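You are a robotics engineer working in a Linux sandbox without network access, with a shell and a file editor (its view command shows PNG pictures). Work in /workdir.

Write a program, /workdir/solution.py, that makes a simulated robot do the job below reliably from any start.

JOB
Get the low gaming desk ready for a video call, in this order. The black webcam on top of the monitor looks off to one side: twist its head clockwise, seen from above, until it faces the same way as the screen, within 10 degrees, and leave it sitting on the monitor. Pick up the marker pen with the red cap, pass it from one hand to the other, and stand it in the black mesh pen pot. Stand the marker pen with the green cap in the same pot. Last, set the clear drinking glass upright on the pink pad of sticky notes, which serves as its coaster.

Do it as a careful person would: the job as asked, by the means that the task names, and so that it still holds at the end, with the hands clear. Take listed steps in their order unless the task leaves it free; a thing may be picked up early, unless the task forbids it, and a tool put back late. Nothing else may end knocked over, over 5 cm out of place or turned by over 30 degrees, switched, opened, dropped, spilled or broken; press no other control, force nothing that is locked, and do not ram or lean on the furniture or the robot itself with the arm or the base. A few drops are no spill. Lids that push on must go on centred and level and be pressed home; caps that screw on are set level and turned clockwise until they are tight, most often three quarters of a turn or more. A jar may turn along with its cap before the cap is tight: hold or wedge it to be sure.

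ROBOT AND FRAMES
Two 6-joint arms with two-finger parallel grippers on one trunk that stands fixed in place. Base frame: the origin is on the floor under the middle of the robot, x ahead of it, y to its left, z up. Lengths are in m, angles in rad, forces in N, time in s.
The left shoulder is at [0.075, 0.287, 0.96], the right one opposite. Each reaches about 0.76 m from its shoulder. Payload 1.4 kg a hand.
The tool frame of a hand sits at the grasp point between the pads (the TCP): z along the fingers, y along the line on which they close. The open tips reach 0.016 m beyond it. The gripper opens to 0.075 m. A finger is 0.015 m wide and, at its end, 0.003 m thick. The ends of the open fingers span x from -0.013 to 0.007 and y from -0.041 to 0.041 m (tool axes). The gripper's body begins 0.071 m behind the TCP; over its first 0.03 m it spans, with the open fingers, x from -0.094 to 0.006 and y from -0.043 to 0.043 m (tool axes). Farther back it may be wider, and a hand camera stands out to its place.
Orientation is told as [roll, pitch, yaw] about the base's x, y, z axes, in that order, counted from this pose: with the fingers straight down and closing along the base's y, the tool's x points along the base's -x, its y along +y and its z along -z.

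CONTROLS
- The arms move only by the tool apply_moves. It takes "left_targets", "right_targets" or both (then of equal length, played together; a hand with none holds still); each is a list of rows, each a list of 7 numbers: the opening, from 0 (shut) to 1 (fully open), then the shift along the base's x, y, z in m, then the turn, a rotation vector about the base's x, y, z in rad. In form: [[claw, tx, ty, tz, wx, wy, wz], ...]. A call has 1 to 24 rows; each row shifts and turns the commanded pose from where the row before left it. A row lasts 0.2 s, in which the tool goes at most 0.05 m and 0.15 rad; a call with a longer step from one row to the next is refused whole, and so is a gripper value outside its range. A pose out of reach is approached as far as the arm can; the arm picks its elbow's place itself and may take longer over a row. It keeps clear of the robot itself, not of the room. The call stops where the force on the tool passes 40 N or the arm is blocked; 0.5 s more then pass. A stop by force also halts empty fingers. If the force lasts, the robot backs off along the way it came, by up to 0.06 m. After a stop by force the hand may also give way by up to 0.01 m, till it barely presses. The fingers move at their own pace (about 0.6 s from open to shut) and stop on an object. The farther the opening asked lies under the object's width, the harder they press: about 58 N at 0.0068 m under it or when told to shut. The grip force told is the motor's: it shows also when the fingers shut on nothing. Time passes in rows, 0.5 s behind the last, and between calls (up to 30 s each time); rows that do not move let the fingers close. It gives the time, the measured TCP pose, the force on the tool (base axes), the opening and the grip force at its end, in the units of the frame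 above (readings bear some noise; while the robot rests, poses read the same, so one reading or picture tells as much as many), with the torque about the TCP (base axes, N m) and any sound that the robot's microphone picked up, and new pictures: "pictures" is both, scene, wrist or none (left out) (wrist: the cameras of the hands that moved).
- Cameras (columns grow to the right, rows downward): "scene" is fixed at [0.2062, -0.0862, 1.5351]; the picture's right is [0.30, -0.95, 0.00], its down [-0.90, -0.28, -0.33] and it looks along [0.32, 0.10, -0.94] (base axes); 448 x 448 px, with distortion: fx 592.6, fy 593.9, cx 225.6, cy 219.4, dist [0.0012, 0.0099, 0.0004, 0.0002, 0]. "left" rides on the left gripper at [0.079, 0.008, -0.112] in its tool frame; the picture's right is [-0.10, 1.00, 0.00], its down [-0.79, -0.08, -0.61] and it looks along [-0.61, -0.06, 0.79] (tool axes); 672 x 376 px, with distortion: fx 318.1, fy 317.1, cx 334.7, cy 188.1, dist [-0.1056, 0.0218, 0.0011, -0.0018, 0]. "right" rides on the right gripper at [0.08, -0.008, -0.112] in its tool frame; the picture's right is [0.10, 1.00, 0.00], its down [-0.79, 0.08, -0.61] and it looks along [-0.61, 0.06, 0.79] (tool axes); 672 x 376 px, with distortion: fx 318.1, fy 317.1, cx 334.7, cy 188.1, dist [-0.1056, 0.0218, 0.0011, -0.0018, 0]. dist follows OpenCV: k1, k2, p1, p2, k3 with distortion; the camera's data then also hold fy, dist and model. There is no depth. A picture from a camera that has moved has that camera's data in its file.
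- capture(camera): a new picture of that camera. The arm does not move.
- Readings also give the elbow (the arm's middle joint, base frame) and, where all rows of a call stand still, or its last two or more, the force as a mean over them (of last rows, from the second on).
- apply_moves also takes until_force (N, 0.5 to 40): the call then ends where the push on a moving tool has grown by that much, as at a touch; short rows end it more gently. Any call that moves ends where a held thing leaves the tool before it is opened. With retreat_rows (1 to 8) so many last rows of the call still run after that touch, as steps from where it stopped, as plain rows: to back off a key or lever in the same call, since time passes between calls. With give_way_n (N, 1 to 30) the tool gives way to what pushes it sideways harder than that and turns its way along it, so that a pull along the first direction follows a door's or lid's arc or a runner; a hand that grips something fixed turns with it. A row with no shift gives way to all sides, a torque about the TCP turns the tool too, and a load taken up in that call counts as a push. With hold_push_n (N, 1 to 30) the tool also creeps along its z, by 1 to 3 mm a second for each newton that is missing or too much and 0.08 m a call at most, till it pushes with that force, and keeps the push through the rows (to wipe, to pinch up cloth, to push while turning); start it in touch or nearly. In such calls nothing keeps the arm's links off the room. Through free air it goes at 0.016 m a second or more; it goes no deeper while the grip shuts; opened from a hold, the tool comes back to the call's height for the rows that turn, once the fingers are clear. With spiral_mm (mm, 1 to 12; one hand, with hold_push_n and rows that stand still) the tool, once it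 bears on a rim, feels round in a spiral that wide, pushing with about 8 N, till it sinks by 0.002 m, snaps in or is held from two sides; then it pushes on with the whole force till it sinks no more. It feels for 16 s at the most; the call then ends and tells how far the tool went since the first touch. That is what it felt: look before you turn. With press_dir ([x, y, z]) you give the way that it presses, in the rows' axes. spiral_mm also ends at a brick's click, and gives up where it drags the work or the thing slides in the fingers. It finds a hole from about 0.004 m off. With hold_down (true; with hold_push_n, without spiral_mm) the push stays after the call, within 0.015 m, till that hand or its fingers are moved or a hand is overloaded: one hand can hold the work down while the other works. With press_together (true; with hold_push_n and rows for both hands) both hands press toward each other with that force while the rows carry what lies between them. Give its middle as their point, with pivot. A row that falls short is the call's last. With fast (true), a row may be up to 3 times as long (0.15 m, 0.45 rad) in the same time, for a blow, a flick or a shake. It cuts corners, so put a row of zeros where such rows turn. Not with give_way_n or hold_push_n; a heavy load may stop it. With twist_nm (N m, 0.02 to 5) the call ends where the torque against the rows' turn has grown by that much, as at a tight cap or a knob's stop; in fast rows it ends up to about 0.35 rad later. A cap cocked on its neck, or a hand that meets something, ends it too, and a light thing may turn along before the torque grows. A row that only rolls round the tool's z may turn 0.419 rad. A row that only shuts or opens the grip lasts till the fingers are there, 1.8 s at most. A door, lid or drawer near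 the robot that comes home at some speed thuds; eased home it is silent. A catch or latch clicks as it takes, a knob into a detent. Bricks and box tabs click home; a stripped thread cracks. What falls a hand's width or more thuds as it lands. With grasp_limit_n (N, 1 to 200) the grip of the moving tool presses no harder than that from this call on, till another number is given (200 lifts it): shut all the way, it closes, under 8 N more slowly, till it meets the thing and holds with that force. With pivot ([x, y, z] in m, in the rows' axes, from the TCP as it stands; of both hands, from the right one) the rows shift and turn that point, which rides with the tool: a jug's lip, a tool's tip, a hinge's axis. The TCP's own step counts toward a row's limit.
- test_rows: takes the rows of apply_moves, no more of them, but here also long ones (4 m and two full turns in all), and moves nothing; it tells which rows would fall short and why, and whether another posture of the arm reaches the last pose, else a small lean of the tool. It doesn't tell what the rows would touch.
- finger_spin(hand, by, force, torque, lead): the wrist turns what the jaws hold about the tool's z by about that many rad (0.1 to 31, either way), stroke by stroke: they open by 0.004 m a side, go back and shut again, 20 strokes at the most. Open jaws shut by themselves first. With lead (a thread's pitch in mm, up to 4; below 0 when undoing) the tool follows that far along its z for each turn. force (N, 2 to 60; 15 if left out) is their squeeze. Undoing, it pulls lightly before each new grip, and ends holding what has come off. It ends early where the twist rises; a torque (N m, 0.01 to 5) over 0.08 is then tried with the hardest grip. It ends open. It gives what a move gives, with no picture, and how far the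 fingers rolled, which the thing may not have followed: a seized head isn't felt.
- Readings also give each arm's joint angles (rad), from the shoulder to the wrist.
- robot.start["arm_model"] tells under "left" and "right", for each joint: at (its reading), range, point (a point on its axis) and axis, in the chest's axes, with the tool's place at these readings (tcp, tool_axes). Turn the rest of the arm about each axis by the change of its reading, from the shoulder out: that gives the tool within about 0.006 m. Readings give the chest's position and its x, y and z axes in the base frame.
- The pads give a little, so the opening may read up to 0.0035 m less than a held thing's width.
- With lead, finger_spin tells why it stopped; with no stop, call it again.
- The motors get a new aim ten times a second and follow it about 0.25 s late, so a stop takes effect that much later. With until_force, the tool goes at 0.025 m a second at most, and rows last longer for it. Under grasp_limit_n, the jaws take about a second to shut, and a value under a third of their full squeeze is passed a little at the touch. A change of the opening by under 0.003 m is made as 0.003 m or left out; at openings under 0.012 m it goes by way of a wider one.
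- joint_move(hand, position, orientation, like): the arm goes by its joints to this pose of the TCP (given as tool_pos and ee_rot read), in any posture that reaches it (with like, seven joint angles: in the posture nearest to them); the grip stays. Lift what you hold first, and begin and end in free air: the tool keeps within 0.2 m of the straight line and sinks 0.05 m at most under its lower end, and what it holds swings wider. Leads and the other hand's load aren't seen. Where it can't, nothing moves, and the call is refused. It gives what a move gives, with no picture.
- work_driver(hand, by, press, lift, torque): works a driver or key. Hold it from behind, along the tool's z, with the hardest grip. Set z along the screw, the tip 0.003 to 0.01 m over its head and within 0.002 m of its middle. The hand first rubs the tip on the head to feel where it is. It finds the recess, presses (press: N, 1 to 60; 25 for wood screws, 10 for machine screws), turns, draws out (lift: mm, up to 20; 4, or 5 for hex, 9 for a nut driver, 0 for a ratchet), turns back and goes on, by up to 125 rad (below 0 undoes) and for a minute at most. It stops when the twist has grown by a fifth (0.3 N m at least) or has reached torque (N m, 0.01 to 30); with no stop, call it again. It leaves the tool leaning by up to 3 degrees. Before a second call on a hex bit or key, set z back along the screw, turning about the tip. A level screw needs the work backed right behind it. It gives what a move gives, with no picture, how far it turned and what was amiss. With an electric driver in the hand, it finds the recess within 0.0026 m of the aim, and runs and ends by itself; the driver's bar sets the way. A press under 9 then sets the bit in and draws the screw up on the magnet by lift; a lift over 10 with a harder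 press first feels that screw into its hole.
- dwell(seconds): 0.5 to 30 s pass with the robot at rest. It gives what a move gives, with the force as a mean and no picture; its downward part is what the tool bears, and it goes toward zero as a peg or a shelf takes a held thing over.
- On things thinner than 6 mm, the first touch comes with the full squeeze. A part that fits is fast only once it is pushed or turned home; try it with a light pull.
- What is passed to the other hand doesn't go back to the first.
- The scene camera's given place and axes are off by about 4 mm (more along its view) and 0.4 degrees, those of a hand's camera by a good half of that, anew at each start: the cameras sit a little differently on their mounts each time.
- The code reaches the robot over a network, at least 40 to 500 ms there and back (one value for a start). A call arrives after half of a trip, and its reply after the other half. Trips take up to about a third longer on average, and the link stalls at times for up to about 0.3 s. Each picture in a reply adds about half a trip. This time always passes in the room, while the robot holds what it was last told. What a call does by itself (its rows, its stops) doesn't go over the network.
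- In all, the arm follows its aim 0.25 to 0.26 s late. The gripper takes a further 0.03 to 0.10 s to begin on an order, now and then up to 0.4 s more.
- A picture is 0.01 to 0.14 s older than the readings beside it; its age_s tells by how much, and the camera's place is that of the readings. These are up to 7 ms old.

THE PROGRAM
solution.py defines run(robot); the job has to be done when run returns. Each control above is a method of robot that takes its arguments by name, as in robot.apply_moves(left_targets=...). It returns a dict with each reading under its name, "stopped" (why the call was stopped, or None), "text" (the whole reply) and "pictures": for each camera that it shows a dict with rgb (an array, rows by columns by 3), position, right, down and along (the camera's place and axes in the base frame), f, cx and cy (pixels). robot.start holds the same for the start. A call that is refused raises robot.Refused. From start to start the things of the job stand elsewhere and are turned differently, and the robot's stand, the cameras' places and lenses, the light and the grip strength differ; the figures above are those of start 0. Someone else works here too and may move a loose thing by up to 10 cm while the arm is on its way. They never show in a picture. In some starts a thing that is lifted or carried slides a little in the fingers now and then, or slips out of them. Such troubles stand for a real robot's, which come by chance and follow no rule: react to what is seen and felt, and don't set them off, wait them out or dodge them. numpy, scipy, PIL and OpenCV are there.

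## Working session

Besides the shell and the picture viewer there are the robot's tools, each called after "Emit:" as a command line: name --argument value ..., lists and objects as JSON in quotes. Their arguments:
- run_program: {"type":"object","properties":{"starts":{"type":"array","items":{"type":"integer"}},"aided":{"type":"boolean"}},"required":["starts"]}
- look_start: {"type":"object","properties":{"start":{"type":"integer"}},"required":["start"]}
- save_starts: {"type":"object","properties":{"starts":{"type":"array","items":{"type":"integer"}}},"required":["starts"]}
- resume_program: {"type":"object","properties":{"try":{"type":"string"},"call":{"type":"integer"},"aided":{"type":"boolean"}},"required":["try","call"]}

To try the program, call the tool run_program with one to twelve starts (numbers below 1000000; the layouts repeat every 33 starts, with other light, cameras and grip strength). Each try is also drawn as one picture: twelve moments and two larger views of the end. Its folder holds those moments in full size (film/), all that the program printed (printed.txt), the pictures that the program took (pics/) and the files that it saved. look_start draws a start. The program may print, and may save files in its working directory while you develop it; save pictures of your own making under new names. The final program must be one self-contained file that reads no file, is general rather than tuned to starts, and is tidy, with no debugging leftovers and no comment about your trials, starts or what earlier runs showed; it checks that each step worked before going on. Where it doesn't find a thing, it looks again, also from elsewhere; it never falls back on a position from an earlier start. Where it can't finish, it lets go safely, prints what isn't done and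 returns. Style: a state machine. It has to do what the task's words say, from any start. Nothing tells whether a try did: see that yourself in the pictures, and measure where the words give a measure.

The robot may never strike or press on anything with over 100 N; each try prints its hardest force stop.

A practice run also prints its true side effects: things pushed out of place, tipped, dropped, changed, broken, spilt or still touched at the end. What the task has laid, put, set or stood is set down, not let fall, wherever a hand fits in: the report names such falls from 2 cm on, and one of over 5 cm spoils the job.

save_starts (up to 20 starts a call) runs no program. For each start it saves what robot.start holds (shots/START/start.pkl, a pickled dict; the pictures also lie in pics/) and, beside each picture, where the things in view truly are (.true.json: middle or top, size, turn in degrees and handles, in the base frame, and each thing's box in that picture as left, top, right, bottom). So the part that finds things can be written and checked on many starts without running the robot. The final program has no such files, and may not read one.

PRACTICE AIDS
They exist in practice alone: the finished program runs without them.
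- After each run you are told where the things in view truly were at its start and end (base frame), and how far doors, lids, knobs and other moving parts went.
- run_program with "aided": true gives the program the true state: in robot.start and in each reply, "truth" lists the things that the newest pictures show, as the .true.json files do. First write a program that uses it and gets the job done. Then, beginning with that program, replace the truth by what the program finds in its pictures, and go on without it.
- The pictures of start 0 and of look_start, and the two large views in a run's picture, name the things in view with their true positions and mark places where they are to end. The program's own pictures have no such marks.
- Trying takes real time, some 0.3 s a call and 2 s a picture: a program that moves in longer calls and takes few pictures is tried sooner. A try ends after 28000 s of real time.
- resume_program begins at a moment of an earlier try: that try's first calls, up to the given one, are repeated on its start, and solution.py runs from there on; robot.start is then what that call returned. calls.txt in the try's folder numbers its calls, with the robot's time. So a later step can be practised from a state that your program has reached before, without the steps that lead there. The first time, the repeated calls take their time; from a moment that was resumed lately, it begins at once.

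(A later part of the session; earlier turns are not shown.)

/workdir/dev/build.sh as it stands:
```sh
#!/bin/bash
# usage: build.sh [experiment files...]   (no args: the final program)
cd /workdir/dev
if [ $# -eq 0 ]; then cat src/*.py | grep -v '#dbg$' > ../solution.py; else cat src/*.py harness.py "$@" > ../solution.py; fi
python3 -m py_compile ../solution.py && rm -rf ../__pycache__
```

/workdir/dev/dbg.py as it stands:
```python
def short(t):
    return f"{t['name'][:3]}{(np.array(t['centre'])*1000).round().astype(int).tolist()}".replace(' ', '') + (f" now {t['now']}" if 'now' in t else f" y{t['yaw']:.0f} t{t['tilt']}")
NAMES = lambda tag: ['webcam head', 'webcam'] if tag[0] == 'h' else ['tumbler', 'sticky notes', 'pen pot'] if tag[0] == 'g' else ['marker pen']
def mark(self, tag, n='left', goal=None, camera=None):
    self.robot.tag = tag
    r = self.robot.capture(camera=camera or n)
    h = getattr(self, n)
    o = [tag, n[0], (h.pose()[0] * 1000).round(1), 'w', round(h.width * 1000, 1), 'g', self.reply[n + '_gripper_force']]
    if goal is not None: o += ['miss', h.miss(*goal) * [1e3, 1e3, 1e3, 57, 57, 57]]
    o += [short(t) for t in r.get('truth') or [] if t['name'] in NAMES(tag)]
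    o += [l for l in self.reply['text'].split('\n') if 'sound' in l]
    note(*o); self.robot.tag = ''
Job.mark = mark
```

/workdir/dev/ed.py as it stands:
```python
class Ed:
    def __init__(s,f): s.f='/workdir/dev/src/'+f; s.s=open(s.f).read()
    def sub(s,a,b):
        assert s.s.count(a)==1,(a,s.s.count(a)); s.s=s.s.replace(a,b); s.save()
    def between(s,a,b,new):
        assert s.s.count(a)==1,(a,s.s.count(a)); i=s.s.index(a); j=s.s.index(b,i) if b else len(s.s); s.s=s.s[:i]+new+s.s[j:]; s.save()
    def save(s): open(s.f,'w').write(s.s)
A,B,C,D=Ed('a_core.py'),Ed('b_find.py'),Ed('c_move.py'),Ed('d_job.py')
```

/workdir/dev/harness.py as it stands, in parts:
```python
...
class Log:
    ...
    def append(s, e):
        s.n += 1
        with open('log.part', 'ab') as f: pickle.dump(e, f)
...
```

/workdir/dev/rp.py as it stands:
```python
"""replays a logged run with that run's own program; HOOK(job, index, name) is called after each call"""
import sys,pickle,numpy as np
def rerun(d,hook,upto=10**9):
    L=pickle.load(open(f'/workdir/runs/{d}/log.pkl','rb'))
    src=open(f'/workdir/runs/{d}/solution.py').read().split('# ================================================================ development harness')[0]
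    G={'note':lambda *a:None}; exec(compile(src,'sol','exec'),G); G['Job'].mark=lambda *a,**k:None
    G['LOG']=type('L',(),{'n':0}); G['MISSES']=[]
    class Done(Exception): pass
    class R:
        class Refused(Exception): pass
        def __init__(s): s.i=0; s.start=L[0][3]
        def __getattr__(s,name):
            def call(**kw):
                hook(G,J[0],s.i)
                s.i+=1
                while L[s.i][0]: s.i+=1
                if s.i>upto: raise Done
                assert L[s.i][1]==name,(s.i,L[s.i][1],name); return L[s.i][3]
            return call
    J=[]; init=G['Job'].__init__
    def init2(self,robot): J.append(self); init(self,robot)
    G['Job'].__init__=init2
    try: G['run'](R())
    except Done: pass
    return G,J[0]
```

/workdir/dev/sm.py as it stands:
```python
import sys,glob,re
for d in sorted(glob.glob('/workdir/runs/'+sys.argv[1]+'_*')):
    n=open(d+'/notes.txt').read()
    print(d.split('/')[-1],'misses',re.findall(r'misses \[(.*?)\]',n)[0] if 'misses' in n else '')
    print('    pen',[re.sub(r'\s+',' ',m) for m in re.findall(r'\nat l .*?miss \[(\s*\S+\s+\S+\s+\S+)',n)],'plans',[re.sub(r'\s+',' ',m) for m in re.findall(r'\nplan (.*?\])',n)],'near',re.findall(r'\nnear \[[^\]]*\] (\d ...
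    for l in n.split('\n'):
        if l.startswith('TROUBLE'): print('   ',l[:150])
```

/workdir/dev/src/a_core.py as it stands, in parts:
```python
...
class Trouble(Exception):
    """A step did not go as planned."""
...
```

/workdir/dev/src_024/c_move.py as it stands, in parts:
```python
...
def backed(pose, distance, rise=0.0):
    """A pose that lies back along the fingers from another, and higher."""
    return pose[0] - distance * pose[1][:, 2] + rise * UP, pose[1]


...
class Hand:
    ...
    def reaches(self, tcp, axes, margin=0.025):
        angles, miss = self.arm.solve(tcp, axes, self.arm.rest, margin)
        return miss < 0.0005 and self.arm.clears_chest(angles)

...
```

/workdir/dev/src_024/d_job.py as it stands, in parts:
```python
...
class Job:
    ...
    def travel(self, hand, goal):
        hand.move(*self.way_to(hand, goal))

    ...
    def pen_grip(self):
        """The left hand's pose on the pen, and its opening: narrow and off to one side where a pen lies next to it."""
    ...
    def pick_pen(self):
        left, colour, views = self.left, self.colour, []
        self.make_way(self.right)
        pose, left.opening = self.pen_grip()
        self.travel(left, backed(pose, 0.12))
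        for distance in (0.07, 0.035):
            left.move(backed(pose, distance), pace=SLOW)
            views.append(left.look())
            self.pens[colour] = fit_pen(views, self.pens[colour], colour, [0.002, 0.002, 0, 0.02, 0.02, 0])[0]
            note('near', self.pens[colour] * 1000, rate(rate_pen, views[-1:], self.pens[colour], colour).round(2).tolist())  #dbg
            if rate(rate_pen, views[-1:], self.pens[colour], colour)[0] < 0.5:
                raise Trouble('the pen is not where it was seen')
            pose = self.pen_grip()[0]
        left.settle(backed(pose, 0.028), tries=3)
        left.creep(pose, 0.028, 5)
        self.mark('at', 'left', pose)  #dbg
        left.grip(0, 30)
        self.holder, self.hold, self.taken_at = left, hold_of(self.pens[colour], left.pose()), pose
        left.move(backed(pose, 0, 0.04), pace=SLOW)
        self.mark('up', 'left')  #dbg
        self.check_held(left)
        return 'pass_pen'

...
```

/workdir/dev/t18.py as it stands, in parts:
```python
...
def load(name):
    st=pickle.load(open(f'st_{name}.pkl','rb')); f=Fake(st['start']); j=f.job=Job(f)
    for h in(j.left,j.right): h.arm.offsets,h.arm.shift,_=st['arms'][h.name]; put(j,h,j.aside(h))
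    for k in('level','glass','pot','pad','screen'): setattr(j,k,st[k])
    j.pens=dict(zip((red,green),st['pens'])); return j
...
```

```bash
cd /workdir/dev; cat > t22.py <<'E'
import sys,glob,os,numpy as np,multiprocessing as mp
from rp import rerun
import pickle,re
def one(d):
    notes=open(f'/workdir/runs/{d}/notes.txt').read()
    call=int(re.findall(r'== pick_pen call (\d+)',notes)[0])
    G,job=rerun(d,lambda *a:None,call-1)
    pens=[np.r_[np.array(a.split(),float)/1000,np.array(b.split(),float)/57.3] for a,b in re.findall(r'seek pen \[(.*?)\] \[(.*?)\]',notes)][:3]
    out=[]
    for pen in pens:
        o=[]
        for tilt in (25,10,0,40):
            for flip in (1,-1):
                axes=G['attitude'](np.degrees(np.arctan2(flip*pen[4],flip*pen[3])),tilt)
                tcp=pen[:3]-0.005*flip*pen[3:]+0.007*G['UP']; tcp[2]=max(tcp[2],job.level+0.019)
                o.append(''.join(str(int(job.left.reaches(tcp,axes,m))) for m in (0.004,0.012,0.025))+str(int(job.left.reaches(*G['backed']((tcp,axes),0.12),0.012))))
        out.append(f'{d} {(pen[:3]*1000).round()} {" ".join(o)}')
    return '\n'.join(out)
if __name__=='__main__':
    with mp.Pool(2) as p:
        for o in p.imap(one,sys.argv[1:]): print(o,flush=True)
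E
OMP_NUM_THREADS=1 timeout 570 python3 t22.py 026_start203 026_start210 026_start202 023_start101 023_start39 023_start37 024_start41 024_start75 2>&1 | tail -30
```

```text
026_start203 [332.  96. 409.] 1111 0000 1111 0000 1111 0000 1111 0000
026_start203 [420. -32. 351.] 0001 0000 0001 0000 0000 0000 0001 0000
026_start203 [421. -32. 342.] 0001 0000 0000 0000 0000 0000 0001 0000
026_start210 [288.  46. 408.] 1111 0000 1111 0000 0001 0000 1111 0000
026_start210 [312.  48. 408.] 1111 0000 1111 0000 1111 0000 1111 0000
026_start210 [346. -39. 334.] 0000 0000 0001 0000 0000 0000 0000 0000
026_start202 [288. -17. 410.] 1111 0000 0001 0000 0001 0000 1111 0000
026_start202 [312. -18. 406.] 1111 0000 0001 0000 0001 0000 1111 0000
026_start202 [310. -16. 406.] 1111 0000 0001 0000 0001 0000 1111 0000
023_start101 [384.  94. 409.] 1111 0000 1111 0000 1111 1101 1111 0000
023_start101 [408.  94. 408.] 1111 0000 1111 0000 1111 1111 1111 0000
023_start39 [379.  85. 410.] 1111 0000 1111 0000 1111 0000 1111 0000
023_start39 [402.  84. 409.] 1111 0000 1111 0000 1001 1101 1111 0000
023_start37 [288. -18. 410.] 1111 0000 0001 0000 0001 0000 1111 0000
023_start37 [312. -18. 406.] 1111 0000 0001 0000 0001 0000 1111 0000
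024_start41 [284.  -7. 411.] 1111 0000 0001 0000 0001 0000 1111 0000
024_start41 [307.  -5. 408.] 1111 0000 0001 0000 0001 0000 1111 0000
024_start75 [288.  90. 411.] 1111 0000 1111 0000 1111 0000 1111 0000
024_start75 [311.  90. 410.] 1111 0000 1111 0000 1111 0000 1111 0000
```

```bash
cd /workdir/dev; python3 - <<'E'
exec(open('ed.py').read())
D.sub('''        pose, left.opening = self.pen_grip()
        self.travel(left, backed(pose, 0.12))
''','''        pose, left.opening = self.pen_grip()
        if not left.reaches(*pose, 0.004):
            raise Trouble('the pen is out of reach')
        self.travel(left, backed(pose, 0.12))
''')
E
./build.sh dbg.py
```

```text
(no output)
```

Emit:
run_program --starts '[205,208,311,312,315,318,321,332]' --aided true

```text
start 205: the program ran to its end; ended at 529 s after 446 calls; force stops 0; side effects: none; picture: runs/027_start205/film.png
truly, at the start (base frame, m): webcam head middle [0.513, 0.096, 0.739], turned to 40.0 degrees (shut -60.0, open 60.0); marker pen middle [0.293, 0.09, 0.409], turned -90.0 degrees; pen pot middle [0.29, -0.043, 0.357], turned -99.0 degrees; marker pen middle [0.317, 0.09, 0.409], turned -90.0 degrees; tumbler middle [0.305, 0.09, 0.354], turned -90.0 degrees; sticky notes middle [0.305, -0.145, 0.313], turned -90.0 degrees; webcam middle [0.519, 0.096, 0.695], turned -90.0 degrees; monitor screen middle [0.511, 0.04, 0.524], turned to -0.0 degrees (shut -4.0, open 15.0)
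truly, at the end (base frame, m): webcam head middle [0.513, 0.095, 0.739], turned to -0.8 degrees (shut -60.0, open 60.0); marker pen middle [0.283, -0.044, 0.374], turned 159.0 degrees; pen pot middle [0.29, -0.043, 0.357], turned -99.0 degrees; marker pen middle [0.287, -0.024, 0.378], turned 164.0 degrees; tumbler middle [0.308, -0.14, 0.364], turned -122.0 degrees; sticky notes middle [0.305, -0.145, 0.313], turned -90.0 degrees; webcam middle [0.519, 0.095, 0.695], turned -90.0 degrees; headset middle [0.357, 0.303, 0.37], turned -90.0 degrees; monitor screen middle [0.511, 0.04, 0.524], turned to -0.2 degrees (shut -4.0, open 15.0); menu mouse button middle [0.408, -0.263, 0.334], slid to -0.0 (shut 0.0, open 0.001); scroll wheel middle [0.414, -0.247, 0.334], turned to -0.0 degrees (shut 0.0, open 360.0); main mouse button middle [0.414, -0.231, 0.334], slid to -0.0 (shut 0.0, open 0.001); lamp plug middle [0.209, 0.54, 0.5], turned -6.0 degrees; headset volume wheel middle [0.304, 0.224, 0.336], turned to 120.0 degrees (shut 0.0, open 240.0); forward mouse button middle [0.391, -0.212, 0.33], slid to -0.0 (shut 0.0, open 0.001); mouse middle [0.379, -0.242, 0.329], turned -99.0 degrees
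truly, parts that move: webcam head turns from -60 (shut) to 60 (open) degrees: 40 at the start, -0.8 to 40 on the way, -0.8 at the end; monitor screen turns from -4 (shut) to 15 (open) degrees: -0 at the start, -0.2 to -0 on the way, -0.2 at the end; keypad enter key slides from 0 (shut) to 4 (open) mm: -0 at the start, -0 to -0 on the way, -0 at the end; decimal key slides from 0 (shut) to 4 (open) mm: -0 at the start, -0 to -0 on the way, -0 at the end; keypad three key slides from 0 (shut) to 4 (open) mm: -0 at the start, -0 to -0 on the way, -0 at the end; keypad zero key slides from 0 (shut) to 4 (open) mm: -0 at the start, -0 to -0 on the way, -0 at the end; keypad six key slides from 0 (shut) to 4 (open) mm: -0 at the start, -0 to -0 on the way, -0 at the end; keypad two key slides from 0 (shut) to 4 (open) mm: -0 at the start, -0 to -0 on the way, -0 at the end
The job is done.

start 208: the program ran to its end; ended at 688 s after 469 calls; force stops 0; side effects: none; picture: runs/027_start208/film.png
truly, at the start (base frame, m): webcam head middle [0.563, 0.096, 0.739], turned to 40.0 degrees (shut -60.0, open 60.0); marker pen middle [0.343, 0.09, 0.409], turned -90.0 degrees; pen pot middle [0.352, -0.05, 0.357], turned -90.0 degrees; marker pen middle [0.367, 0.09, 0.409], turned -90.0 degrees; tumbler middle [0.355, 0.09, 0.354], turned -90.0 degrees; sticky notes middle [0.355, -0.145, 0.313], turned -90.0 degrees; webcam middle [0.569, 0.096, 0.695], turned -90.0 degrees
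truly, at the end (base frame, m): webcam head middle [0.562, 0.093, 0.739], turned to 0.6 degrees (shut -60.0, open 60.0); marker pen middle [0.334, -0.052, 0.378], turned 167.0 degrees; pen pot middle [0.352, -0.05, 0.357], turned -90.0 degrees; marker pen middle [0.344, -0.034, 0.378], turned 166.0 degrees; tumbler middle [0.36, -0.141, 0.364], turned -156.0 degrees; sticky notes middle [0.355, -0.145, 0.313], turned -90.0 degrees; webcam middle [0.569, 0.094, 0.695], turned -92.0 degrees; headset middle [0.407, 0.303, 0.37], turned -90.0 degrees; lamp plug middle [0.259, 0.54, 0.5], turned -6.0 degrees; headset volume wheel middle [0.354, 0.224, 0.336], turned to 120.0 degrees (shut 0.0, open 240.0); menu mouse button middle [0.458, -0.263, 0.334], slid to -0.0 (shut 0.0, open 0.001); scroll wheel middle [0.464, -0.247, 0.334], turned to -0.0 degrees (shut 0.0, open 360.0); monitor screen middle [0.561, 0.04, 0.524], turned to -0.2 degrees (shut -4.0, open 15.0); mouse middle [0.429, -0.242, 0.329], turned -99.0 degrees; main mouse button middle [0.464, -0.231, 0.334], slid to -0.0 (shut 0.0, open 0.001); control key middle [0.434, 0.191, 0.332], slid to -0.0 (shut 0.0, open 0.004)
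truly, parts that move: webcam head turns from -60 (shut) to 60 (open) degrees: 40 at the start, 0.6 to 40 on the way, 0.6 at the end; monitor screen turns from -4 (shut) to 15 (open) degrees: -0 at the start, -0.2 to -0 on the way, -0.2 at the end; decimal key slides from 0 (shut) to 4 (open) mm: -0 at the start, -0 to -0 on the way, -0 at the end; keypad enter key slides from 0 (shut) to 4 (open) mm: -0 at the start, -0 to -0 on the way, -0 at the end; keypad zero key slides from 0 (shut) to 4 (open) mm: -0 at the start, -0 to -0 on the way, -0 at the end; keypad three key slides from 0 (shut) to 4 (open) mm: -0 at the start, -0 to -0 on the way, -0 at the end; forward arrow key slides from 0 (shut) to 4 (open) mm: -0 at the start, -0 to -0 on the way, -0 at the end; keypad two key slides from 0 (shut) to 4 (open) mm: -0 at the start, -0 to -0 on the way, -0 at the end
pick_glass: the glass is not where it was seen
pick_glass: the glass is not where it was seen
pick_glass: the glass is not where it was seen
The job is done.

start 311: the program ran to its end; ended at 645 s after 377 calls; force stops 0; side effects: none; picture: runs/027_start311/film.png
truly, at the start (base frame, m): webcam head middle [0.513, 0.096, 0.739], turned to 40.0 degrees (shut -60.0, open 60.0); marker pen middle [0.293, 0.09, 0.409], turned -90.0 degrees; pen pot middle [0.302, -0.05, 0.357], turned -90.0 degrees; marker pen middle [0.317, 0.09, 0.409], turned -90.0 degrees; tumbler middle [0.305, 0.09, 0.354], turned -90.0 degrees; sticky notes middle [0.305, -0.145, 0.313], turned -90.0 degrees; webcam middle [0.519, 0.096, 0.695], turned -90.0 degrees; monitor screen middle [0.511, 0.04, 0.524], turned to -0.0 degrees (shut -4.0, open 15.0)
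truly, at the end (base frame, m): webcam head middle [0.512, 0.093, 0.739], turned to 0.3 degrees (shut -60.0, open 60.0); marker pen middle [0.291, -0.044, 0.376], turned 145.0 degrees; pen pot middle [0.302, -0.05, 0.357], turned -90.0 degrees; marker pen middle [0.302, -0.029, 0.378], turned 150.0 degrees; tumbler middle [0.305, -0.139, 0.364], turned -130.0 degrees; sticky notes middle [0.305, -0.145, 0.313], turned -90.0 degrees; webcam middle [0.519, 0.093, 0.695], turned -92.0 degrees; headset middle [0.357, 0.303, 0.37], turned -90.0 degrees; lamp plug middle [0.209, 0.54, 0.5], turned -6.0 degrees; menu mouse button middle [0.408, -0.263, 0.334], slid to -0.0 (shut 0.0, open 0.001); scroll wheel middle [0.414, -0.247, 0.334], turned to -0.0 degrees (shut 0.0, open 360.0); monitor screen middle [0.511, 0.04, 0.524], turned to -0.2 degrees (shut -4.0, open 15.0); main mouse button middle [0.414, -0.231, 0.334], slid to -0.0 (shut 0.0, open 0.001); forward mouse button middle [0.391, -0.212, 0.33], slid to -0.0 (shut 0.0, open 0.001); mouse middle [0.379, -0.242, 0.329], turned -99.0 degrees; headset volume wheel middle [0.304, 0.225, 0.336], turned to 120.0 degrees (shut 0.0, open 240.0)
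truly, parts that move: webcam head turns from -60 (shut) to 60 (open) degrees: 40 at the start, 0.3 to 40 on the way, 0.3 at the end; monitor screen turns from -4 (shut) to 15 (open) degrees: -0 at the start, -0.2 to -0 on the way, -0.2 at the end; keypad enter key slides from 0 (shut) to 4 (open) mm: -0 at the start, -0 to -0 on the way, -0 at the end; decimal key slides from 0 (shut) to 4 (open) mm: -0 at the start, -0 to -0 on the way, -0 at the end; keypad three key slides from 0 (shut) to 4 (open) mm: -0 at the start, -0 to -0 on the way, -0 at the end; keypad zero key slides from 0 (shut) to 4 (open) mm: -0 at the start, -0 to -0 on the way, -0 at the end; keypad six key slides from 0 (shut) to 4 (open) mm: -0 at the start, -0 to -0 on the way, -0 at the end; plus key slides from 0 (shut) to 4 (open) mm: -0 at the start, -0 to -0 on the way, -0 at the end
The job is done.

start 312: the program ran to its end; ended at 539 s after 398 calls; force stops 0; side effects: none; picture: runs/027_start312/film.png
truly, at the start (base frame, m): webcam head middle [0.563, 0.096, 0.739], turned to 40.0 degrees (shut -60.0, open 60.0); marker pen middle [0.343, 0.09, 0.409], turned -90.0 degrees; pen pot middle [0.352, -0.05, 0.357], turned -90.0 degrees; marker pen middle [0.367, 0.09, 0.409], turned -90.0 degrees; tumbler middle [0.355, 0.09, 0.354], turned -90.0 degrees; sticky notes middle [0.355, -0.145, 0.313], turned -90.0 degrees; webcam middle [0.569, 0.096, 0.695], turned -90.0 degrees; extension lead plug middle [0.309, 0.536, 0.76], turned -6.0 degrees
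truly, at the end (base frame, m): webcam head middle [0.562, 0.094, 0.739], turned to 0.8 degrees (shut -60.0, open 60.0); marker pen middle [0.337, -0.048, 0.378], turned 153.0 degrees; pen pot middle [0.352, -0.05, 0.357], turned -90.0 degrees; marker pen middle [0.35, -0.031, 0.378], turned 151.0 degrees; tumbler middle [0.356, -0.142, 0.364], turned -140.0 degrees; sticky notes middle [0.356, -0.145, 0.313], turned -90.0 degrees; webcam middle [0.569, 0.094, 0.695], turned -92.0 degrees; headset middle [0.407, 0.303, 0.37], turned -90.0 degrees; headset volume wheel middle [0.354, 0.224, 0.336], turned to 120.0 degrees (shut 0.0, open 240.0); monitor screen middle [0.561, 0.039, 0.524], turned to -0.2 degrees (shut -4.0, open 15.0); menu mouse button middle [0.458, -0.263, 0.334], slid to -0.0 (shut 0.0, open 0.001); scroll wheel middle [0.464, -0.247, 0.334], turned to -0.0 degrees (shut 0.0, open 360.0); control key middle [0.434, 0.191, 0.332], slid to -0.0 (shut 0.0, open 0.004); main mouse button middle [0.464, -0.231, 0.334], slid to -0.0 (shut 0.0, open 0.001); mouse middle [0.429, -0.242, 0.329], turned -99.0 degrees; shift key middle [0.452, 0.182, 0.333], slid to -0.0 (shut 0.0, open 0.004)
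truly, parts that move: webcam head turns from -60 (shut) to 60 (open) degrees: 40 at the start, 0.8 to 40 on the way, 0.8 at the end; monitor screen turns from -4 (shut) to 15 (open) degrees: -0 at the start, -0.2 to -0 on the way, -0.2 at the end; decimal key slides from 0 (shut) to 4 (open) mm: -0 at the start, -0 to -0 on the way, -0 at the end; keypad enter key slides from 0 (shut) to 4 (open) mm: -0 at the start, -0 to -0 on the way, -0 at the end; keypad zero key slides from 0 (shut) to 4 (open) mm: -0 at the start, -0 to -0 on the way, -0 at the end; keypad three key slides from 0 (shut) to 4 (open) mm: -0 at the start, -0 to -0 on the way, -0 at the end; keypad two key slides from 0 (shut) to 4 (open) mm: -0 at the start, -0 to -0 on the way, -0 at the end; forward arrow key slides from 0 (shut) to 4 (open) mm: -0 at the start, -0 to -0 on the way, -0 at the end
The job is done.

start 315: the program ran to its end; ended at 480 s after 393 calls; force stops 0; side effects: none; picture: runs/027_start315/film.png
truly, at the start (base frame, m): webcam head middle [0.563, 0.096, 0.739], turned to 40.0 degrees (shut -60.0, open 60.0); marker pen middle [0.343, 0.09, 0.409], turned -90.0 degrees; pen pot middle [0.352, -0.05, 0.357], turned -90.0 degrees; marker pen middle [0.367, 0.09, 0.409], turned -90.0 degrees; tumbler middle [0.355, 0.09, 0.354], turned -90.0 degrees; sticky notes middle [0.355, -0.145, 0.313], turned -90.0 degrees; webcam middle [0.569, 0.096, 0.695], turned -90.0 degrees
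truly, at the end (base frame, m): webcam head middle [0.562, 0.094, 0.739], turned to -0.0 degrees (shut -60.0, open 60.0); marker pen middle [0.336, -0.051, 0.378], turned 173.0 degrees; pen pot middle [0.352, -0.05, 0.357], turned -90.0 degrees; marker pen middle [0.346, -0.033, 0.377], turned 171.0 degrees; tumbler middle [0.357, -0.144, 0.364], turned -154.0 degrees; sticky notes middle [0.355, -0.145, 0.313], turned -90.0 degrees; webcam middle [0.569, 0.094, 0.695], turned -91.0 degrees; headset middle [0.407, 0.303, 0.37], turned -90.0 degrees; headset volume wheel middle [0.354, 0.224, 0.336], turned to 120.0 degrees (shut 0.0, open 240.0); menu mouse button middle [0.458, -0.263, 0.334], slid to -0.0 (shut 0.0, open 0.001); scroll wheel middle [0.464, -0.247, 0.334], turned to -0.0 degrees (shut 0.0, open 360.0); main mouse button middle [0.464, -0.231, 0.334], slid to -0.0 (shut 0.0, open 0.001); mouse middle [0.429, -0.242, 0.329], turned -99.0 degrees; forward mouse button middle [0.441, -0.212, 0.33], slid to -0.0 (shut 0.0, open 0.001); lamp cord middle [0.329, 0.464, 0.359]; monitor screen middle [0.561, 0.039, 0.524], turned to -0.2 degrees (shut -4.0, open 15.0)
truly, parts that move: webcam head turns from -60 (shut) to 60 (open) degrees: 40 at the start, -0 to 40 on the way, -0 at the end; monitor screen turns from -4 (shut) to 15 (open) degrees: -0 at the start, -0.2 to -0 on the way, -0.2 at the end; decimal key slides from 0 (shut) to 4 (open) mm: -0 at the start, -0 to -0 on the way, -0 at the end; keypad enter key slides from 0 (shut) to 4 (open) mm: -0 at the start, -0 to -0 on the way, -0 at the end; keypad zero key slides from 0 (shut) to 4 (open) mm: -0 at the start, -0 to -0 on the way, -0 at the end; keypad three key slides from 0 (shut) to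 4 (open) mm: -0 at the start, -0 to -0 on the way, -0 at the end; keypad two key slides from 0 (shut) to 4 (open) mm: -0 at the start, -0 to -0 on the way, -0 at the end; forward arrow key slides from 0 (shut) to 4 (open) mm: -0 at the start, -0 to -0 on the way, -0 at the end
The job is done.

start 318: the program ran to its end; ended at 606 s after 397 calls; force stops 0; side effects: none; picture: runs/027_start318/film.png
truly, at the start (base frame, m): webcam head middle [0.563, 0.096, 0.739], turned to 40.0 degrees (shut -60.0, open 60.0); marker pen middle [0.343, 0.09, 0.409], turned -90.0 degrees; pen pot middle [0.352, -0.05, 0.357], turned -90.0 degrees; marker pen middle [0.367, 0.09, 0.409], turned -90.0 degrees; tumbler middle [0.355, 0.09, 0.354], turned -90.0 degrees; sticky notes middle [0.355, -0.145, 0.313], turned -90.0 degrees; webcam middle [0.569, 0.096, 0.695], turned -90.0 degrees; extension lead plug middle [0.309, 0.536, 0.76], turned -6.0 degrees
truly, at the end (base frame, m): webcam head middle [0.562, 0.093, 0.739], turned to -0.3 degrees (shut -60.0, open 60.0); marker pen middle [0.343, -0.051, 0.375], turned 174.0 degrees; pen pot middle [0.352, -0.05, 0.357], turned -90.0 degrees; marker pen middle [0.346, -0.033, 0.377], turned 172.0 degrees; tumbler middle [0.36, -0.142, 0.364], turned -154.0 degrees; sticky notes middle [0.356, -0.145, 0.313], turned -90.0 degrees; extension lead plug middle [0.309, 0.536, 0.76], turned -6.0 degrees; webcam middle [0.569, 0.093, 0.695], turned -91.0 degrees; headset middle [0.408, 0.303, 0.37], turned -90.0 degrees; headset volume wheel middle [0.354, 0.224, 0.336], turned to 120.0 degrees (shut 0.0, open 240.0); menu mouse button middle [0.458, -0.263, 0.334], slid to -0.0 (shut 0.0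, open 0.001); scroll wheel middle [0.464, -0.247, 0.334], turned to -0.0 degrees (shut 0.0, open 360.0); mouse middle [0.429, -0.242, 0.329], turned -99.0 degrees; main mouse button middle [0.464, -0.231, 0.334], slid to -0.0 (shut 0.0, open 0.001); forward mouse button middle [0.441, -0.212, 0.33], slid to -0.0 (shut 0.0, open 0.001); lamp cord middle [0.329, 0.464, 0.359]
truly, parts that move: webcam head turns from -60 (shut) to 60 (open) degrees: 40 at the start, -0.3 to 40 on the way, -0.3 at the end; monitor screen turns from -4 (shut) to 15 (open) degrees: -0 at the start, -0.3 to -0 on the way, -0.3 at the end; decimal key slides from 0 (shut) to 4 (open) mm: -0 at the start, -0 to -0 on the way, -0 at the end; keypad enter key slides from 0 (shut) to 4 (open) mm: -0 at the start, -0 to -0 on the way, -0 at the end; keypad zero key slides from 0 (shut) to 4 (open) mm: -0 at the start, -0 to -0 on the way, -0 at the end; keypad three key slides from 0 (shut) to 4 (open) mm: -0 at the start, -0 to -0 on the way, -0 at the end; keypad two key slides from 0 (shut) to 4 (open) mm: -0 at the start, -0 to -0 on the way, -0 at the end; forward arrow key slides from 0 (shut) to 4 (open) mm: -0 at the start, -0 to -0 on the way, -0 at the end
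The job is done.

start 321: the program ran to its end; ended at 472 s after 397 calls; force stops 0; side effects: none; picture: runs/027_start321/film.png
truly, at the start (base frame, m): webcam head middle [0.563, 0.096, 0.739], turned to 40.0 degrees (shut -60.0, open 60.0); marker pen middle [0.343, 0.09, 0.409], turned -90.0 degrees; pen pot middle [0.352, -0.05, 0.357], turned -90.0 degrees; marker pen middle [0.367, 0.09, 0.409], turned -90.0 degrees; tumbler middle [0.355, 0.09, 0.354], turned -90.0 degrees; sticky notes middle [0.355, -0.145, 0.313], turned -90.0 degrees; webcam middle [0.569, 0.096, 0.695], turned -90.0 degrees; extension lead plug middle [0.309, 0.536, 0.76], turned -6.0 degrees
truly, at the end (base frame, m): webcam head middle [0.562, 0.093, 0.739], turned to 0.2 degrees (shut -60.0, open 60.0); marker pen middle [0.339, -0.042, 0.377], turned 151.0 degrees; pen pot middle [0.352, -0.05, 0.357], turned -90.0 degrees; marker pen middle [0.352, -0.028, 0.379], turned 158.0 degrees; tumbler middle [0.357, -0.14, 0.364], turned -143.0 degrees; sticky notes middle [0.355, -0.145, 0.313], turned -90.0 degrees; lamp plug middle [0.259, 0.54, 0.5], turned -6.0 degrees; headset middle [0.407, 0.303, 0.37], turned -90.0 degrees; webcam middle [0.569, 0.093, 0.695], turned -92.0 degrees; menu mouse button middle [0.458, -0.263, 0.334], slid to -0.0 (shut 0.0, open 0.001); scroll wheel middle [0.464, -0.247, 0.334], turned to -0.0 degrees (shut 0.0, open 360.0); headset volume wheel middle [0.354, 0.224, 0.336], turned to 120.0 degrees (shut 0.0, open 240.0); main mouse button middle [0.464, -0.231, 0.334], slid to -0.0 (shut 0.0, open 0.001); forward mouse button middle [0.441, -0.212, 0.33], slid to -0.0 (shut 0.0, open 0.001); mouse middle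 [0.429, -0.242, 0.329], turned -99.0 degrees; lamp cord middle [0.329, 0.464, 0.359]
truly, parts that move: webcam head turns from -60 (shut) to 60 (open) degrees: 40 at the start, 0.2 to 40.3 on the way, 0.2 at the end; monitor screen turns from -4 (shut) to 15 (open) degrees: -0 at the start, -0.2 to -0 on the way, -0.2 at the end; decimal key slides from 0 (shut) to 4 (open) mm: -0 at the start, -0 to -0 on the way, -0 at the end; keypad enter key slides from 0 (shut) to 4 (open) mm: -0 at the start, -0 to -0 on the way, -0 at the end; keypad zero key slides from 0 (shut) to 4 (open) mm: -0 at the start, -0 to -0 on the way, -0 at the end; keypad three key slides from 0 (shut) to 4 (open) mm: -0 at the start, -0 to -0 on the way, -0 at the end; keypad two key slides from 0 (shut) to 4 (open) mm: -0 at the start, -0 to -0 on the way, -0 at the end; forward arrow key slides from 0 (shut) to 4 (open) mm: -0 at the start, -0 to -0 on the way, -0 at the end
The job is done.

start 332: the program ran to its end; ended at 501 s after 501 calls; force stops 0; side effects: none; picture: runs/027_start332/film.png
truly, at the start (base frame, m): webcam head middle [0.613, 0.096, 0.739], turned to 40.0 degrees (shut -60.0, open 60.0); marker pen middle [0.393, 0.09, 0.409], turned -90.0 degrees; pen pot middle [0.395, -0.037, 0.357], turned 178.0 degrees; marker pen middle [0.417, 0.09, 0.409], turned -90.0 degrees; tumbler middle [0.405, 0.09, 0.354], turned -90.0 degrees; sticky notes middle [0.405, -0.145, 0.313], turned -90.0 degrees; webcam middle [0.619, 0.096, 0.695], turned -90.0 degrees; extension lead plug middle [0.359, 0.536, 0.76], turned -6.0 degrees
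truly, at the end (base frame, m): webcam head middle [0.612, 0.094, 0.739], turned to -0.1 degrees (shut -60.0, open 60.0); marker pen middle [0.38, -0.038, 0.377], turned 165.0 degrees; pen pot middle [0.395, -0.037, 0.357], turned 178.0 degrees; marker pen middle [0.387, -0.018, 0.378], turned 172.0 degrees; tumbler middle [0.407, -0.146, 0.364], turned -130.0 degrees; sticky notes middle [0.405, -0.145, 0.313], turned -90.0 degrees; lamp plug middle [0.309, 0.54, 0.5], turned -6.0 degrees; headset middle [0.457, 0.303, 0.37], turned -90.0 degrees; webcam middle [0.619, 0.094, 0.695], turned -91.0 degrees; headset volume wheel middle [0.404, 0.224, 0.336], turned to 120.0 degrees (shut 0.0, open 240.0); lamp cord middle [0.379, 0.464, 0.359]; menu mouse button middle [0.508, -0.263, 0.334], slid to -0.0 (shut 0.0, open 0.001); mouse middle [0.479, -0.242, 0.329], turned -99.0 degrees; control key middle [0.484, 0.191, 0.332], slid to -0.0 (shut 0.0, open 0.004); scroll wheel middle [0.514, -0.247, 0.334], turned to -0.0 degrees (shut 0.0, open 360.0); main mouse button middle [0.514, -0.231, 0.334], slid to -0.0 (shut 0.0, open 0.001)
truly, parts that move: webcam head turns from -60 (shut) to 60 (open) degrees: 40 at the start, -0.1 to 40 on the way, -0.1 at the end; monitor screen turns from -4 (shut) to 15 (open) degrees: -0 at the start, -0.2 to -0 on the way, -0.2 at the end; decimal key slides from 0 (shut) to 4 (open) mm: -0 at the start, -0 to -0 on the way, -0 at the end; keypad zero key slides from 0 (shut) to 4 (open) mm: -0 at the start, -0 to -0 on the way, -0 at the end; keypad enter key slides from 0 (shut) to 4 (open) mm: -0 at the start, -0 to -0 on the way, -0 at the end; forward arrow key slides from 0 (shut) to 4 (open) mm: -0 at the start, -0 to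 -0 on the way, -0 at the end; keypad three key slides from 0 (shut) to 4 (open) mm: -0 at the start, -0 to -0 on the way, -0 at the end; keypad two key slides from 0 (shut) to 4 (open) mm: -0 at the start, -0 to -0 on the way, -0 at the end
The job is done.
```

```bash
cd /workdir/dev; python3 sm.py 027 | grep -v misses | cut -c1-200; grep -E '^(plan|near|seek glass|seek pad|gat|ggrip|gup|ghover|gdown|grest|gout)' ../runs/027_start208/notes.txt | tail -n +5 | cut -c1-190; grep -E '^(plan|near|seek glass|seek pad|gat|ggrip|gup|ghover|gdown|grest|gout)' ../runs/027_start311/notes.txt | tail -n 13 | cut -c1-190; grep -n -B1 'TROUBLE' ../runs/027_start208/notes.txt | head -3; grep -c . ../runs/027_start208/calls.txt; grep '== recover' ../runs/027_start208/notes.txt
```

```text
    pen [' 1. -1. 0.9', '-0.1 -0.5 0.2'] plans ['left [ 0. 25. 7.]', 'right [60. 30. 2.]'] near ['0.53', '0.49']
    pen [' 1. -0.1 -0.2', ' 1. -0.1 0.2'] plans ['left [ 0. 30. 7.]', 'right [60. 30. 7.]', 'right [60. 30. 7.]', 'right [60. 30. 7.]', 'right [60. 30. 7.]'] near ['0.5', '0.28', '0.28', '0.29', '0.3'
    TROUBLE the glass is not where it was seen
    TROUBLE the glass is not where it was seen
    TROUBLE the glass is not where it was seen
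    pen ['-0.7 1.6 0.7', '-1.6 -0.4 -0.1'] plans ['left [ 0. 30. 7.]', 'right [60. 30. 7.]'] near ['0.45', '0.33']
    pen [' 1.8 -0.6 0.4', '-1.1 1.5 -0.6'] plans ['left [ 0. 30. 7.]', 'right [52.5 30. 7. ]'] near ['0.44', '0.37']
    pen [' 0.5 -1.2 1.4', '-0.1 -0.5 1.'] plans ['left [ 0. 30. 7.]', 'right [60. 30. 7.]'] near ['0.53', '0.31']
    pen ['-0.8 0.4 0.', '-0.1 0. -0.3'] plans ['left [ 0. 30. 7.]', 'right [60. 30. 7.]'] near ['0.53', '0.32']
    pen ['-0.2 -0.3 -0.5', '-0.1 0.3 -0.4'] plans ['left [ 0. 30. 7.]', 'right [52.5 20. 7. ]'] near ['0.46', '0.4']
    pen [' 1.2 -0.6 -0.1', '-0.1 0.2 0.1'] plans ['left [ 0. 30. 7.]', 'right [37.5 35. -3. ]'] near ['0.51', '0.35']
seek glass [338.   87.9 402.8] [] 0.68
seek pad [ 339.4 -145.4  320.8] [0.7] 0.91
plan left [ 0. 30.  7.] [339.4  41.2 402.8] 0.0
near [338.   88.5 402.8] 0.5
gat l [333.3 123.3 395.8] w 19.8 g 0.0 miss [ 0.6  1.2  0.   0.1  0.2 -0.1] pen[352,-50,357] y-90 t0 tum[355,90,354] y-90 t0 sti[355,-145,313] y-90 t0
ggrip l [334.3 124.4 395.3] w 5.1 g 34.0 miss [-0.3  0.1  0.5  0.   0.3 -0. ] pen[352,-50,357] y-90 t0 tum[354,89,355] y-92 t1 sti[355,-145,313] y-90 t0
gup l [337.2 122.7 417.6] w 5.1 g 33.6 miss [-3.2  1.8 -1.8  0.4  0.5  0.1] pen[352,-50,357] y-90 t0 tum[356,87,377] y-92 t1 sti[355,-145,313] y-90 t0
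ghover l [338.8  75.8 417.3] w 5.1 g 33.9 miss [-3.4  1.4 -1.5  0.3  0.5 -0. ] pen[352,-50,357] y-90 t0 tum[357,41,376] y-92 t1 sti[355,-145,313] y-90 t0
gdown l [334.5  77.  395.8] w 5.1 g 33.8 miss [ 0.9  0.1  0.   0.2 -0.  -0.1] pen[352,-50,357] y-90 t0 tum[354,43,355] y-92 t0 sti[355,-145,313] y-90 t0
grest l [334.   78.1 394.9] w 5.1 g 34.0 miss [ 1.4 -0.9  0.9 -0.2 -0.3 -0. ] pen[352,-50,357] y-90 t0 tum[354,43,354] y-92 t0 sti[355,-145,313] y-90 t0
gout l [322.8  79.6 490.7] w 16.2 g 0.1 pen[352,-50,357] y-90 t0 tum[354,43,354] y-92 t0 sti[355,-145,313] y-90 t0
seek glass [337.4  41.2 402.8] [] 0.64
seek pad [ 339.6 -145.3  320.8] [0.7] 0.89
plan right [60. 30.  7.] [ 339.6 -145.3  412.8] 0.0
near [339.8  44.5 402.8] 0.28
seek glass [337.5  42.  402.8] [] 0.64
seek pad [ 339.9 -144.6  320.8] [0.7] 0.9
plan right [60. 30.  7.] [ 339.9 -144.6  412.8] 0.0
near [338.2  43.7 402.8] 0.28
seek glass [337.4  42.3 402.8] [] 0.64
seek pad [ 339.7 -144.4  320.8] [0.7] 0.89
plan right [60. 30.  7.] [ 339.7 -144.4  412.8] 0.0
near [338.8  44.1 402.8] 0.29
seek glass [337.3  42.6 402.8] [] 0.64
seek pad [ 339.7 -144.1  320.8] [0.8] 0.9
plan right [60. 30.  7.] [ 339.7 -144.1  412.8] 0.0
near [338.7  44.2 402.8] 0.3
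gat r [367.4  22.7 395.4] w 19.8 g 0.0 miss [ 0.5  0.   0.4  0.4 -0.3  0.1] pen[352,-50,357] y-90 t0 tum[354,43,354] y-92 t0 sti[355,-145,313] y-90 t0
ggrip r [367.1  20.9 394.3] w 4.5 g 33.0 miss [ 0.8  1.9  1.5  0.8 -0.2  0.2] pen[352,-50,357] y-90 t0 tum[352,42,355] y-91 t2 sti[355,-145,313] y-90 t0
gup r [369.9  26.2 416.2] w 4.5 g 33.1 miss [-2.1 -3.4 -0.4 -0.6  0.3  0. ] pen[352,-50,357] y-90 t0 tum[354,46,376] y-91 t2 sti[355,-145,313] y-90 t0
ghover r [ 336.6 -179.5  426.1] w 4.2 g 31.2 miss [-0.9 -0.6 -0.3 -0.  -0.1 -0. ] pen[352,-50,357] y-90 t0 tum[355,-142,384] y-153 t4 sti[355,-145,313] y-90 t0
gdown r [ 339.1 -180.   407.9] w 4.2 g 31.4 miss [-3.4 -0.1 -2.1 -0.1  0.4  0.3] pen[352,-50,357] y-90 t0 tum[358,-141,367] y-153 t4 sti[355,-145,313] y-90 t0
grest r [ 338.  -178.6  407.3] w 4.2 g 30.7 miss [-2.3 -1.5  0.6  0.   0.3 -0.3] pen[352,-50,357] y-90 t0 tum[358,-141,366] y-153 t4 sti[355,-145,313] y-90 t0
gout r [ 324.6 -181.7  504.2] w 15.3 g 0.1 pen[352,-50,357] y-90 t0 tum[360,-141,364] y-156 t0 sti[355,-145,313] y-90 t0
seek glass [ 345.3 -139.9  412.8] [] 0.64
seek pad [ 339.5 -144.3  320.8] [1.1] 0.69
seek glass [288.   41.6 402. ] [] 0.57
seek pad [ 276.8 -151.2  320. ] [-1.8] 0.89
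plan right [60. 30.  7.] [ 276.8 -151.2  412. ] 22.5
near [286.1  40.6 402. ] 0.33
gat r [315.6  18.7 395. ] w 19.8 g 0.2 miss [-0.3  0.4  0.1  0.1  0.1  0. ] pen[302,-50,357] y-90 t0 tum[309,49,354] y-93 t0 sti[305,-145,313] y-90 t0
ggrip r [316.2  18.6 394.9] w 4.3 g 33.9 miss [-0.8  0.5  0.1  0.3  0.1 -0.1] pen[302,-50,357] y-90 t0 tum[308,48,355] y-91 t1 sti[305,-145,313] y-90 t0
gup r [319.2  23.7 417.4] w 4.3 g 34.0 miss [-3.9 -4.6 -2.4 -0.6  0.5  0. ] pen[302,-50,357] y-90 t0 tum[308,53,376] y-91 t1 sti[305,-145,313] y-90 t0
ghover r [ 287.5 -186.3  424.6] w 4.3 g 33.3 miss [-0.6  0.3  0.4  0.2  0.3 -0. ] pen[302,-50,357] y-90 t0 tum[307,-140,383] y-129 t2 sti[305,-145,313] y-90 t0
gdown r [ 287.5 -185.3  406.6] w 4.3 g 33.9 miss [-0.6 -0.7 -1.6 -0.3  0.2  0.1] pen[302,-50,357] y-90 t0 tum[305,-140,365] y-129 t2 sti[305,-145,313] y-90 t0
grest r [ 286.9 -184.   406.2] w 4.3 g 33.3 miss [ 0.  -2.   0.4 -0.2  0.1 -0.1] pen[302,-50,357] y-90 t0 tum[305,-140,365] y-129 t2 sti[305,-145,313] y-90 t0
gout r [ 276.3 -190.2  503.5] w 15.1 g 0.1 pen[302,-50,357] y-90 t0 tum[305,-139,364] y-130 t0 sti[305,-145,313] y-90 t0
seek glass [ 277.2 -145.6  412. ] [] 0.61
seek pad [ 276.6 -151.7  320. ] [-1.9] 0.72
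73-near [339.8  44.5 402.8] 0.28
74:TROUBLE the glass is not where it was seen
--
469
== recover call 358
== recover call 382
== recover call 406
```

```bash
cd /workdir/dev; python3 - <<'E'
import pickle,re
for d in ('027_start208','027_start315','027_start332'):
    L=pickle.load(open(f'../runs/{d}/log.pkl','rb'))
    i=[k for k,e in enumerate(L) if e[0]=='gat'][-1]
    j=max(k for k in range(i) if L[k][1]=='capture'); print(d,j)
    import cv2,numpy as np
    im=L[j][3]['pictures']['right']['rgb'][:280,100:600,::-1]
    globals().setdefault('ims',[]).append((255*(im/255.)**.7).astype(np.uint8))
cv2.imwrite('a.png',np.hstack(ims))
E
```

```text
027_start208 426
027_start315 353
027_start332 459
```

View /workdir/dev/a.png

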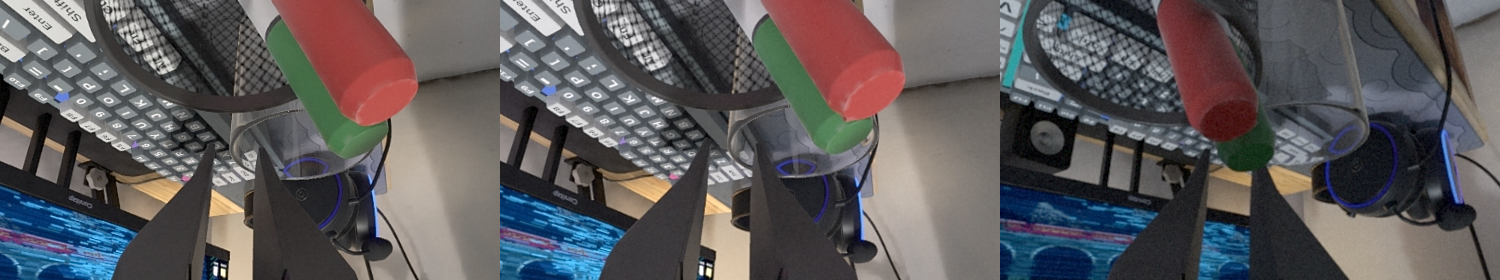

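```bash
cd /workdir/dev; cat > t23.py <<'E'
import sys,numpy as np,multiprocessing as mp,pickle
from rp import rerun
def one(d):
    L=pickle.load(open(f'/workdir/runs/{d}/log.pkl','rb'))
    i=[k for k,e in enumerate(L) if e[0]=='gat'][-1]
    j=max(k for k in range(i) if L[k][1]=='capture')
    G,job=rerun(d,lambda *a:None,j)
    v=job.calibration.views[-1]; g=job.glass
    f=lambda c:G['find_vessel'](G['rate_glass'],[v],G['around'](c,0.012),g[2])
    out=[]
    for r in (0.025,0.04,0.07):
        out.append(sorted(round(float(f(g+r*G['heading'](np.array(a)))[1]),2) for a in np.arange(12)*np.pi/6)[-4:])
    return f'{d} true {f(g)[1]:.2f} rim {G["rate_rim"](v,g[None],[0.037,0.039])[0]:.2f} wrong {out}'
if __name__=='__main__':
    with mp.Pool(2) as p:
        for o in p.imap(one,sys.argv[1:]): print(o,flush=True)
E
OMP_NUM_THREADS=1 timeout 575 python3 t23.py 027_start208 027_start315 027_start332 027_start311 2>&1 | tail; grep -h -A1 '^plan right' ../runs/02[2-7]*/notes.txt | grep '^near' | awk '{print $NF}' | sort -n | head -30 | tr '\n' ' '; echo; grep -h -E '^seek glass' ../runs/02[3-7]*/notes.txt | awk '{print $NF}' | sort -n | head -20 | tr '\n' ' '
```

```text
027_start208 true 0.30 rim 0.35 wrong [[0.3, 0.3, 0.3, 0.3], [0.12, 0.12, 0.13, 0.13], [0.13, 0.13, 0.14, 0.15]]
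027_start315 true 0.31 rim 0.34 wrong [[0.31, 0.31, 0.31, 0.31], [0.11, 0.11, 0.13, 0.13], [0.13, 0.13, 0.13, 0.14]]
027_start332 true 0.35 rim 0.35 wrong [[0.35, 0.35, 0.35, 0.35], [0.17, 0.17, 0.21, 0.21], [0.16, 0.18, 0.21, 0.21]]
027_start311 true 0.33 rim 0.33 wrong [[0.33, 0.33, 0.33, 0.33], [0.14, 0.15, 0.33, 0.33], [0.12, 0.16, 0.16, 0.16]]
pick_glass: the glass is not where it was seen
pick_glass: the glass is not where it was seen
pick_glass: the glass is not where it was seen
0.08 0.11 0.12 0.13 0.13 0.28 0.28 0.29 0.3 0.3 0.31 0.31 0.32 0.32 0.32 0.32 0.33 0.35 0.35 0.36 0.37 0.38 0.39 0.4 0.4 0.4 0.43 0.44 0.44 0.44 
0.41 0.43 0.47 0.47 0.48 0.48 0.51 0.52 0.54 0.55 0.55 0.55 0.56 0.56 0.57 0.57 0.58 0.58 0.58 0.58 
```

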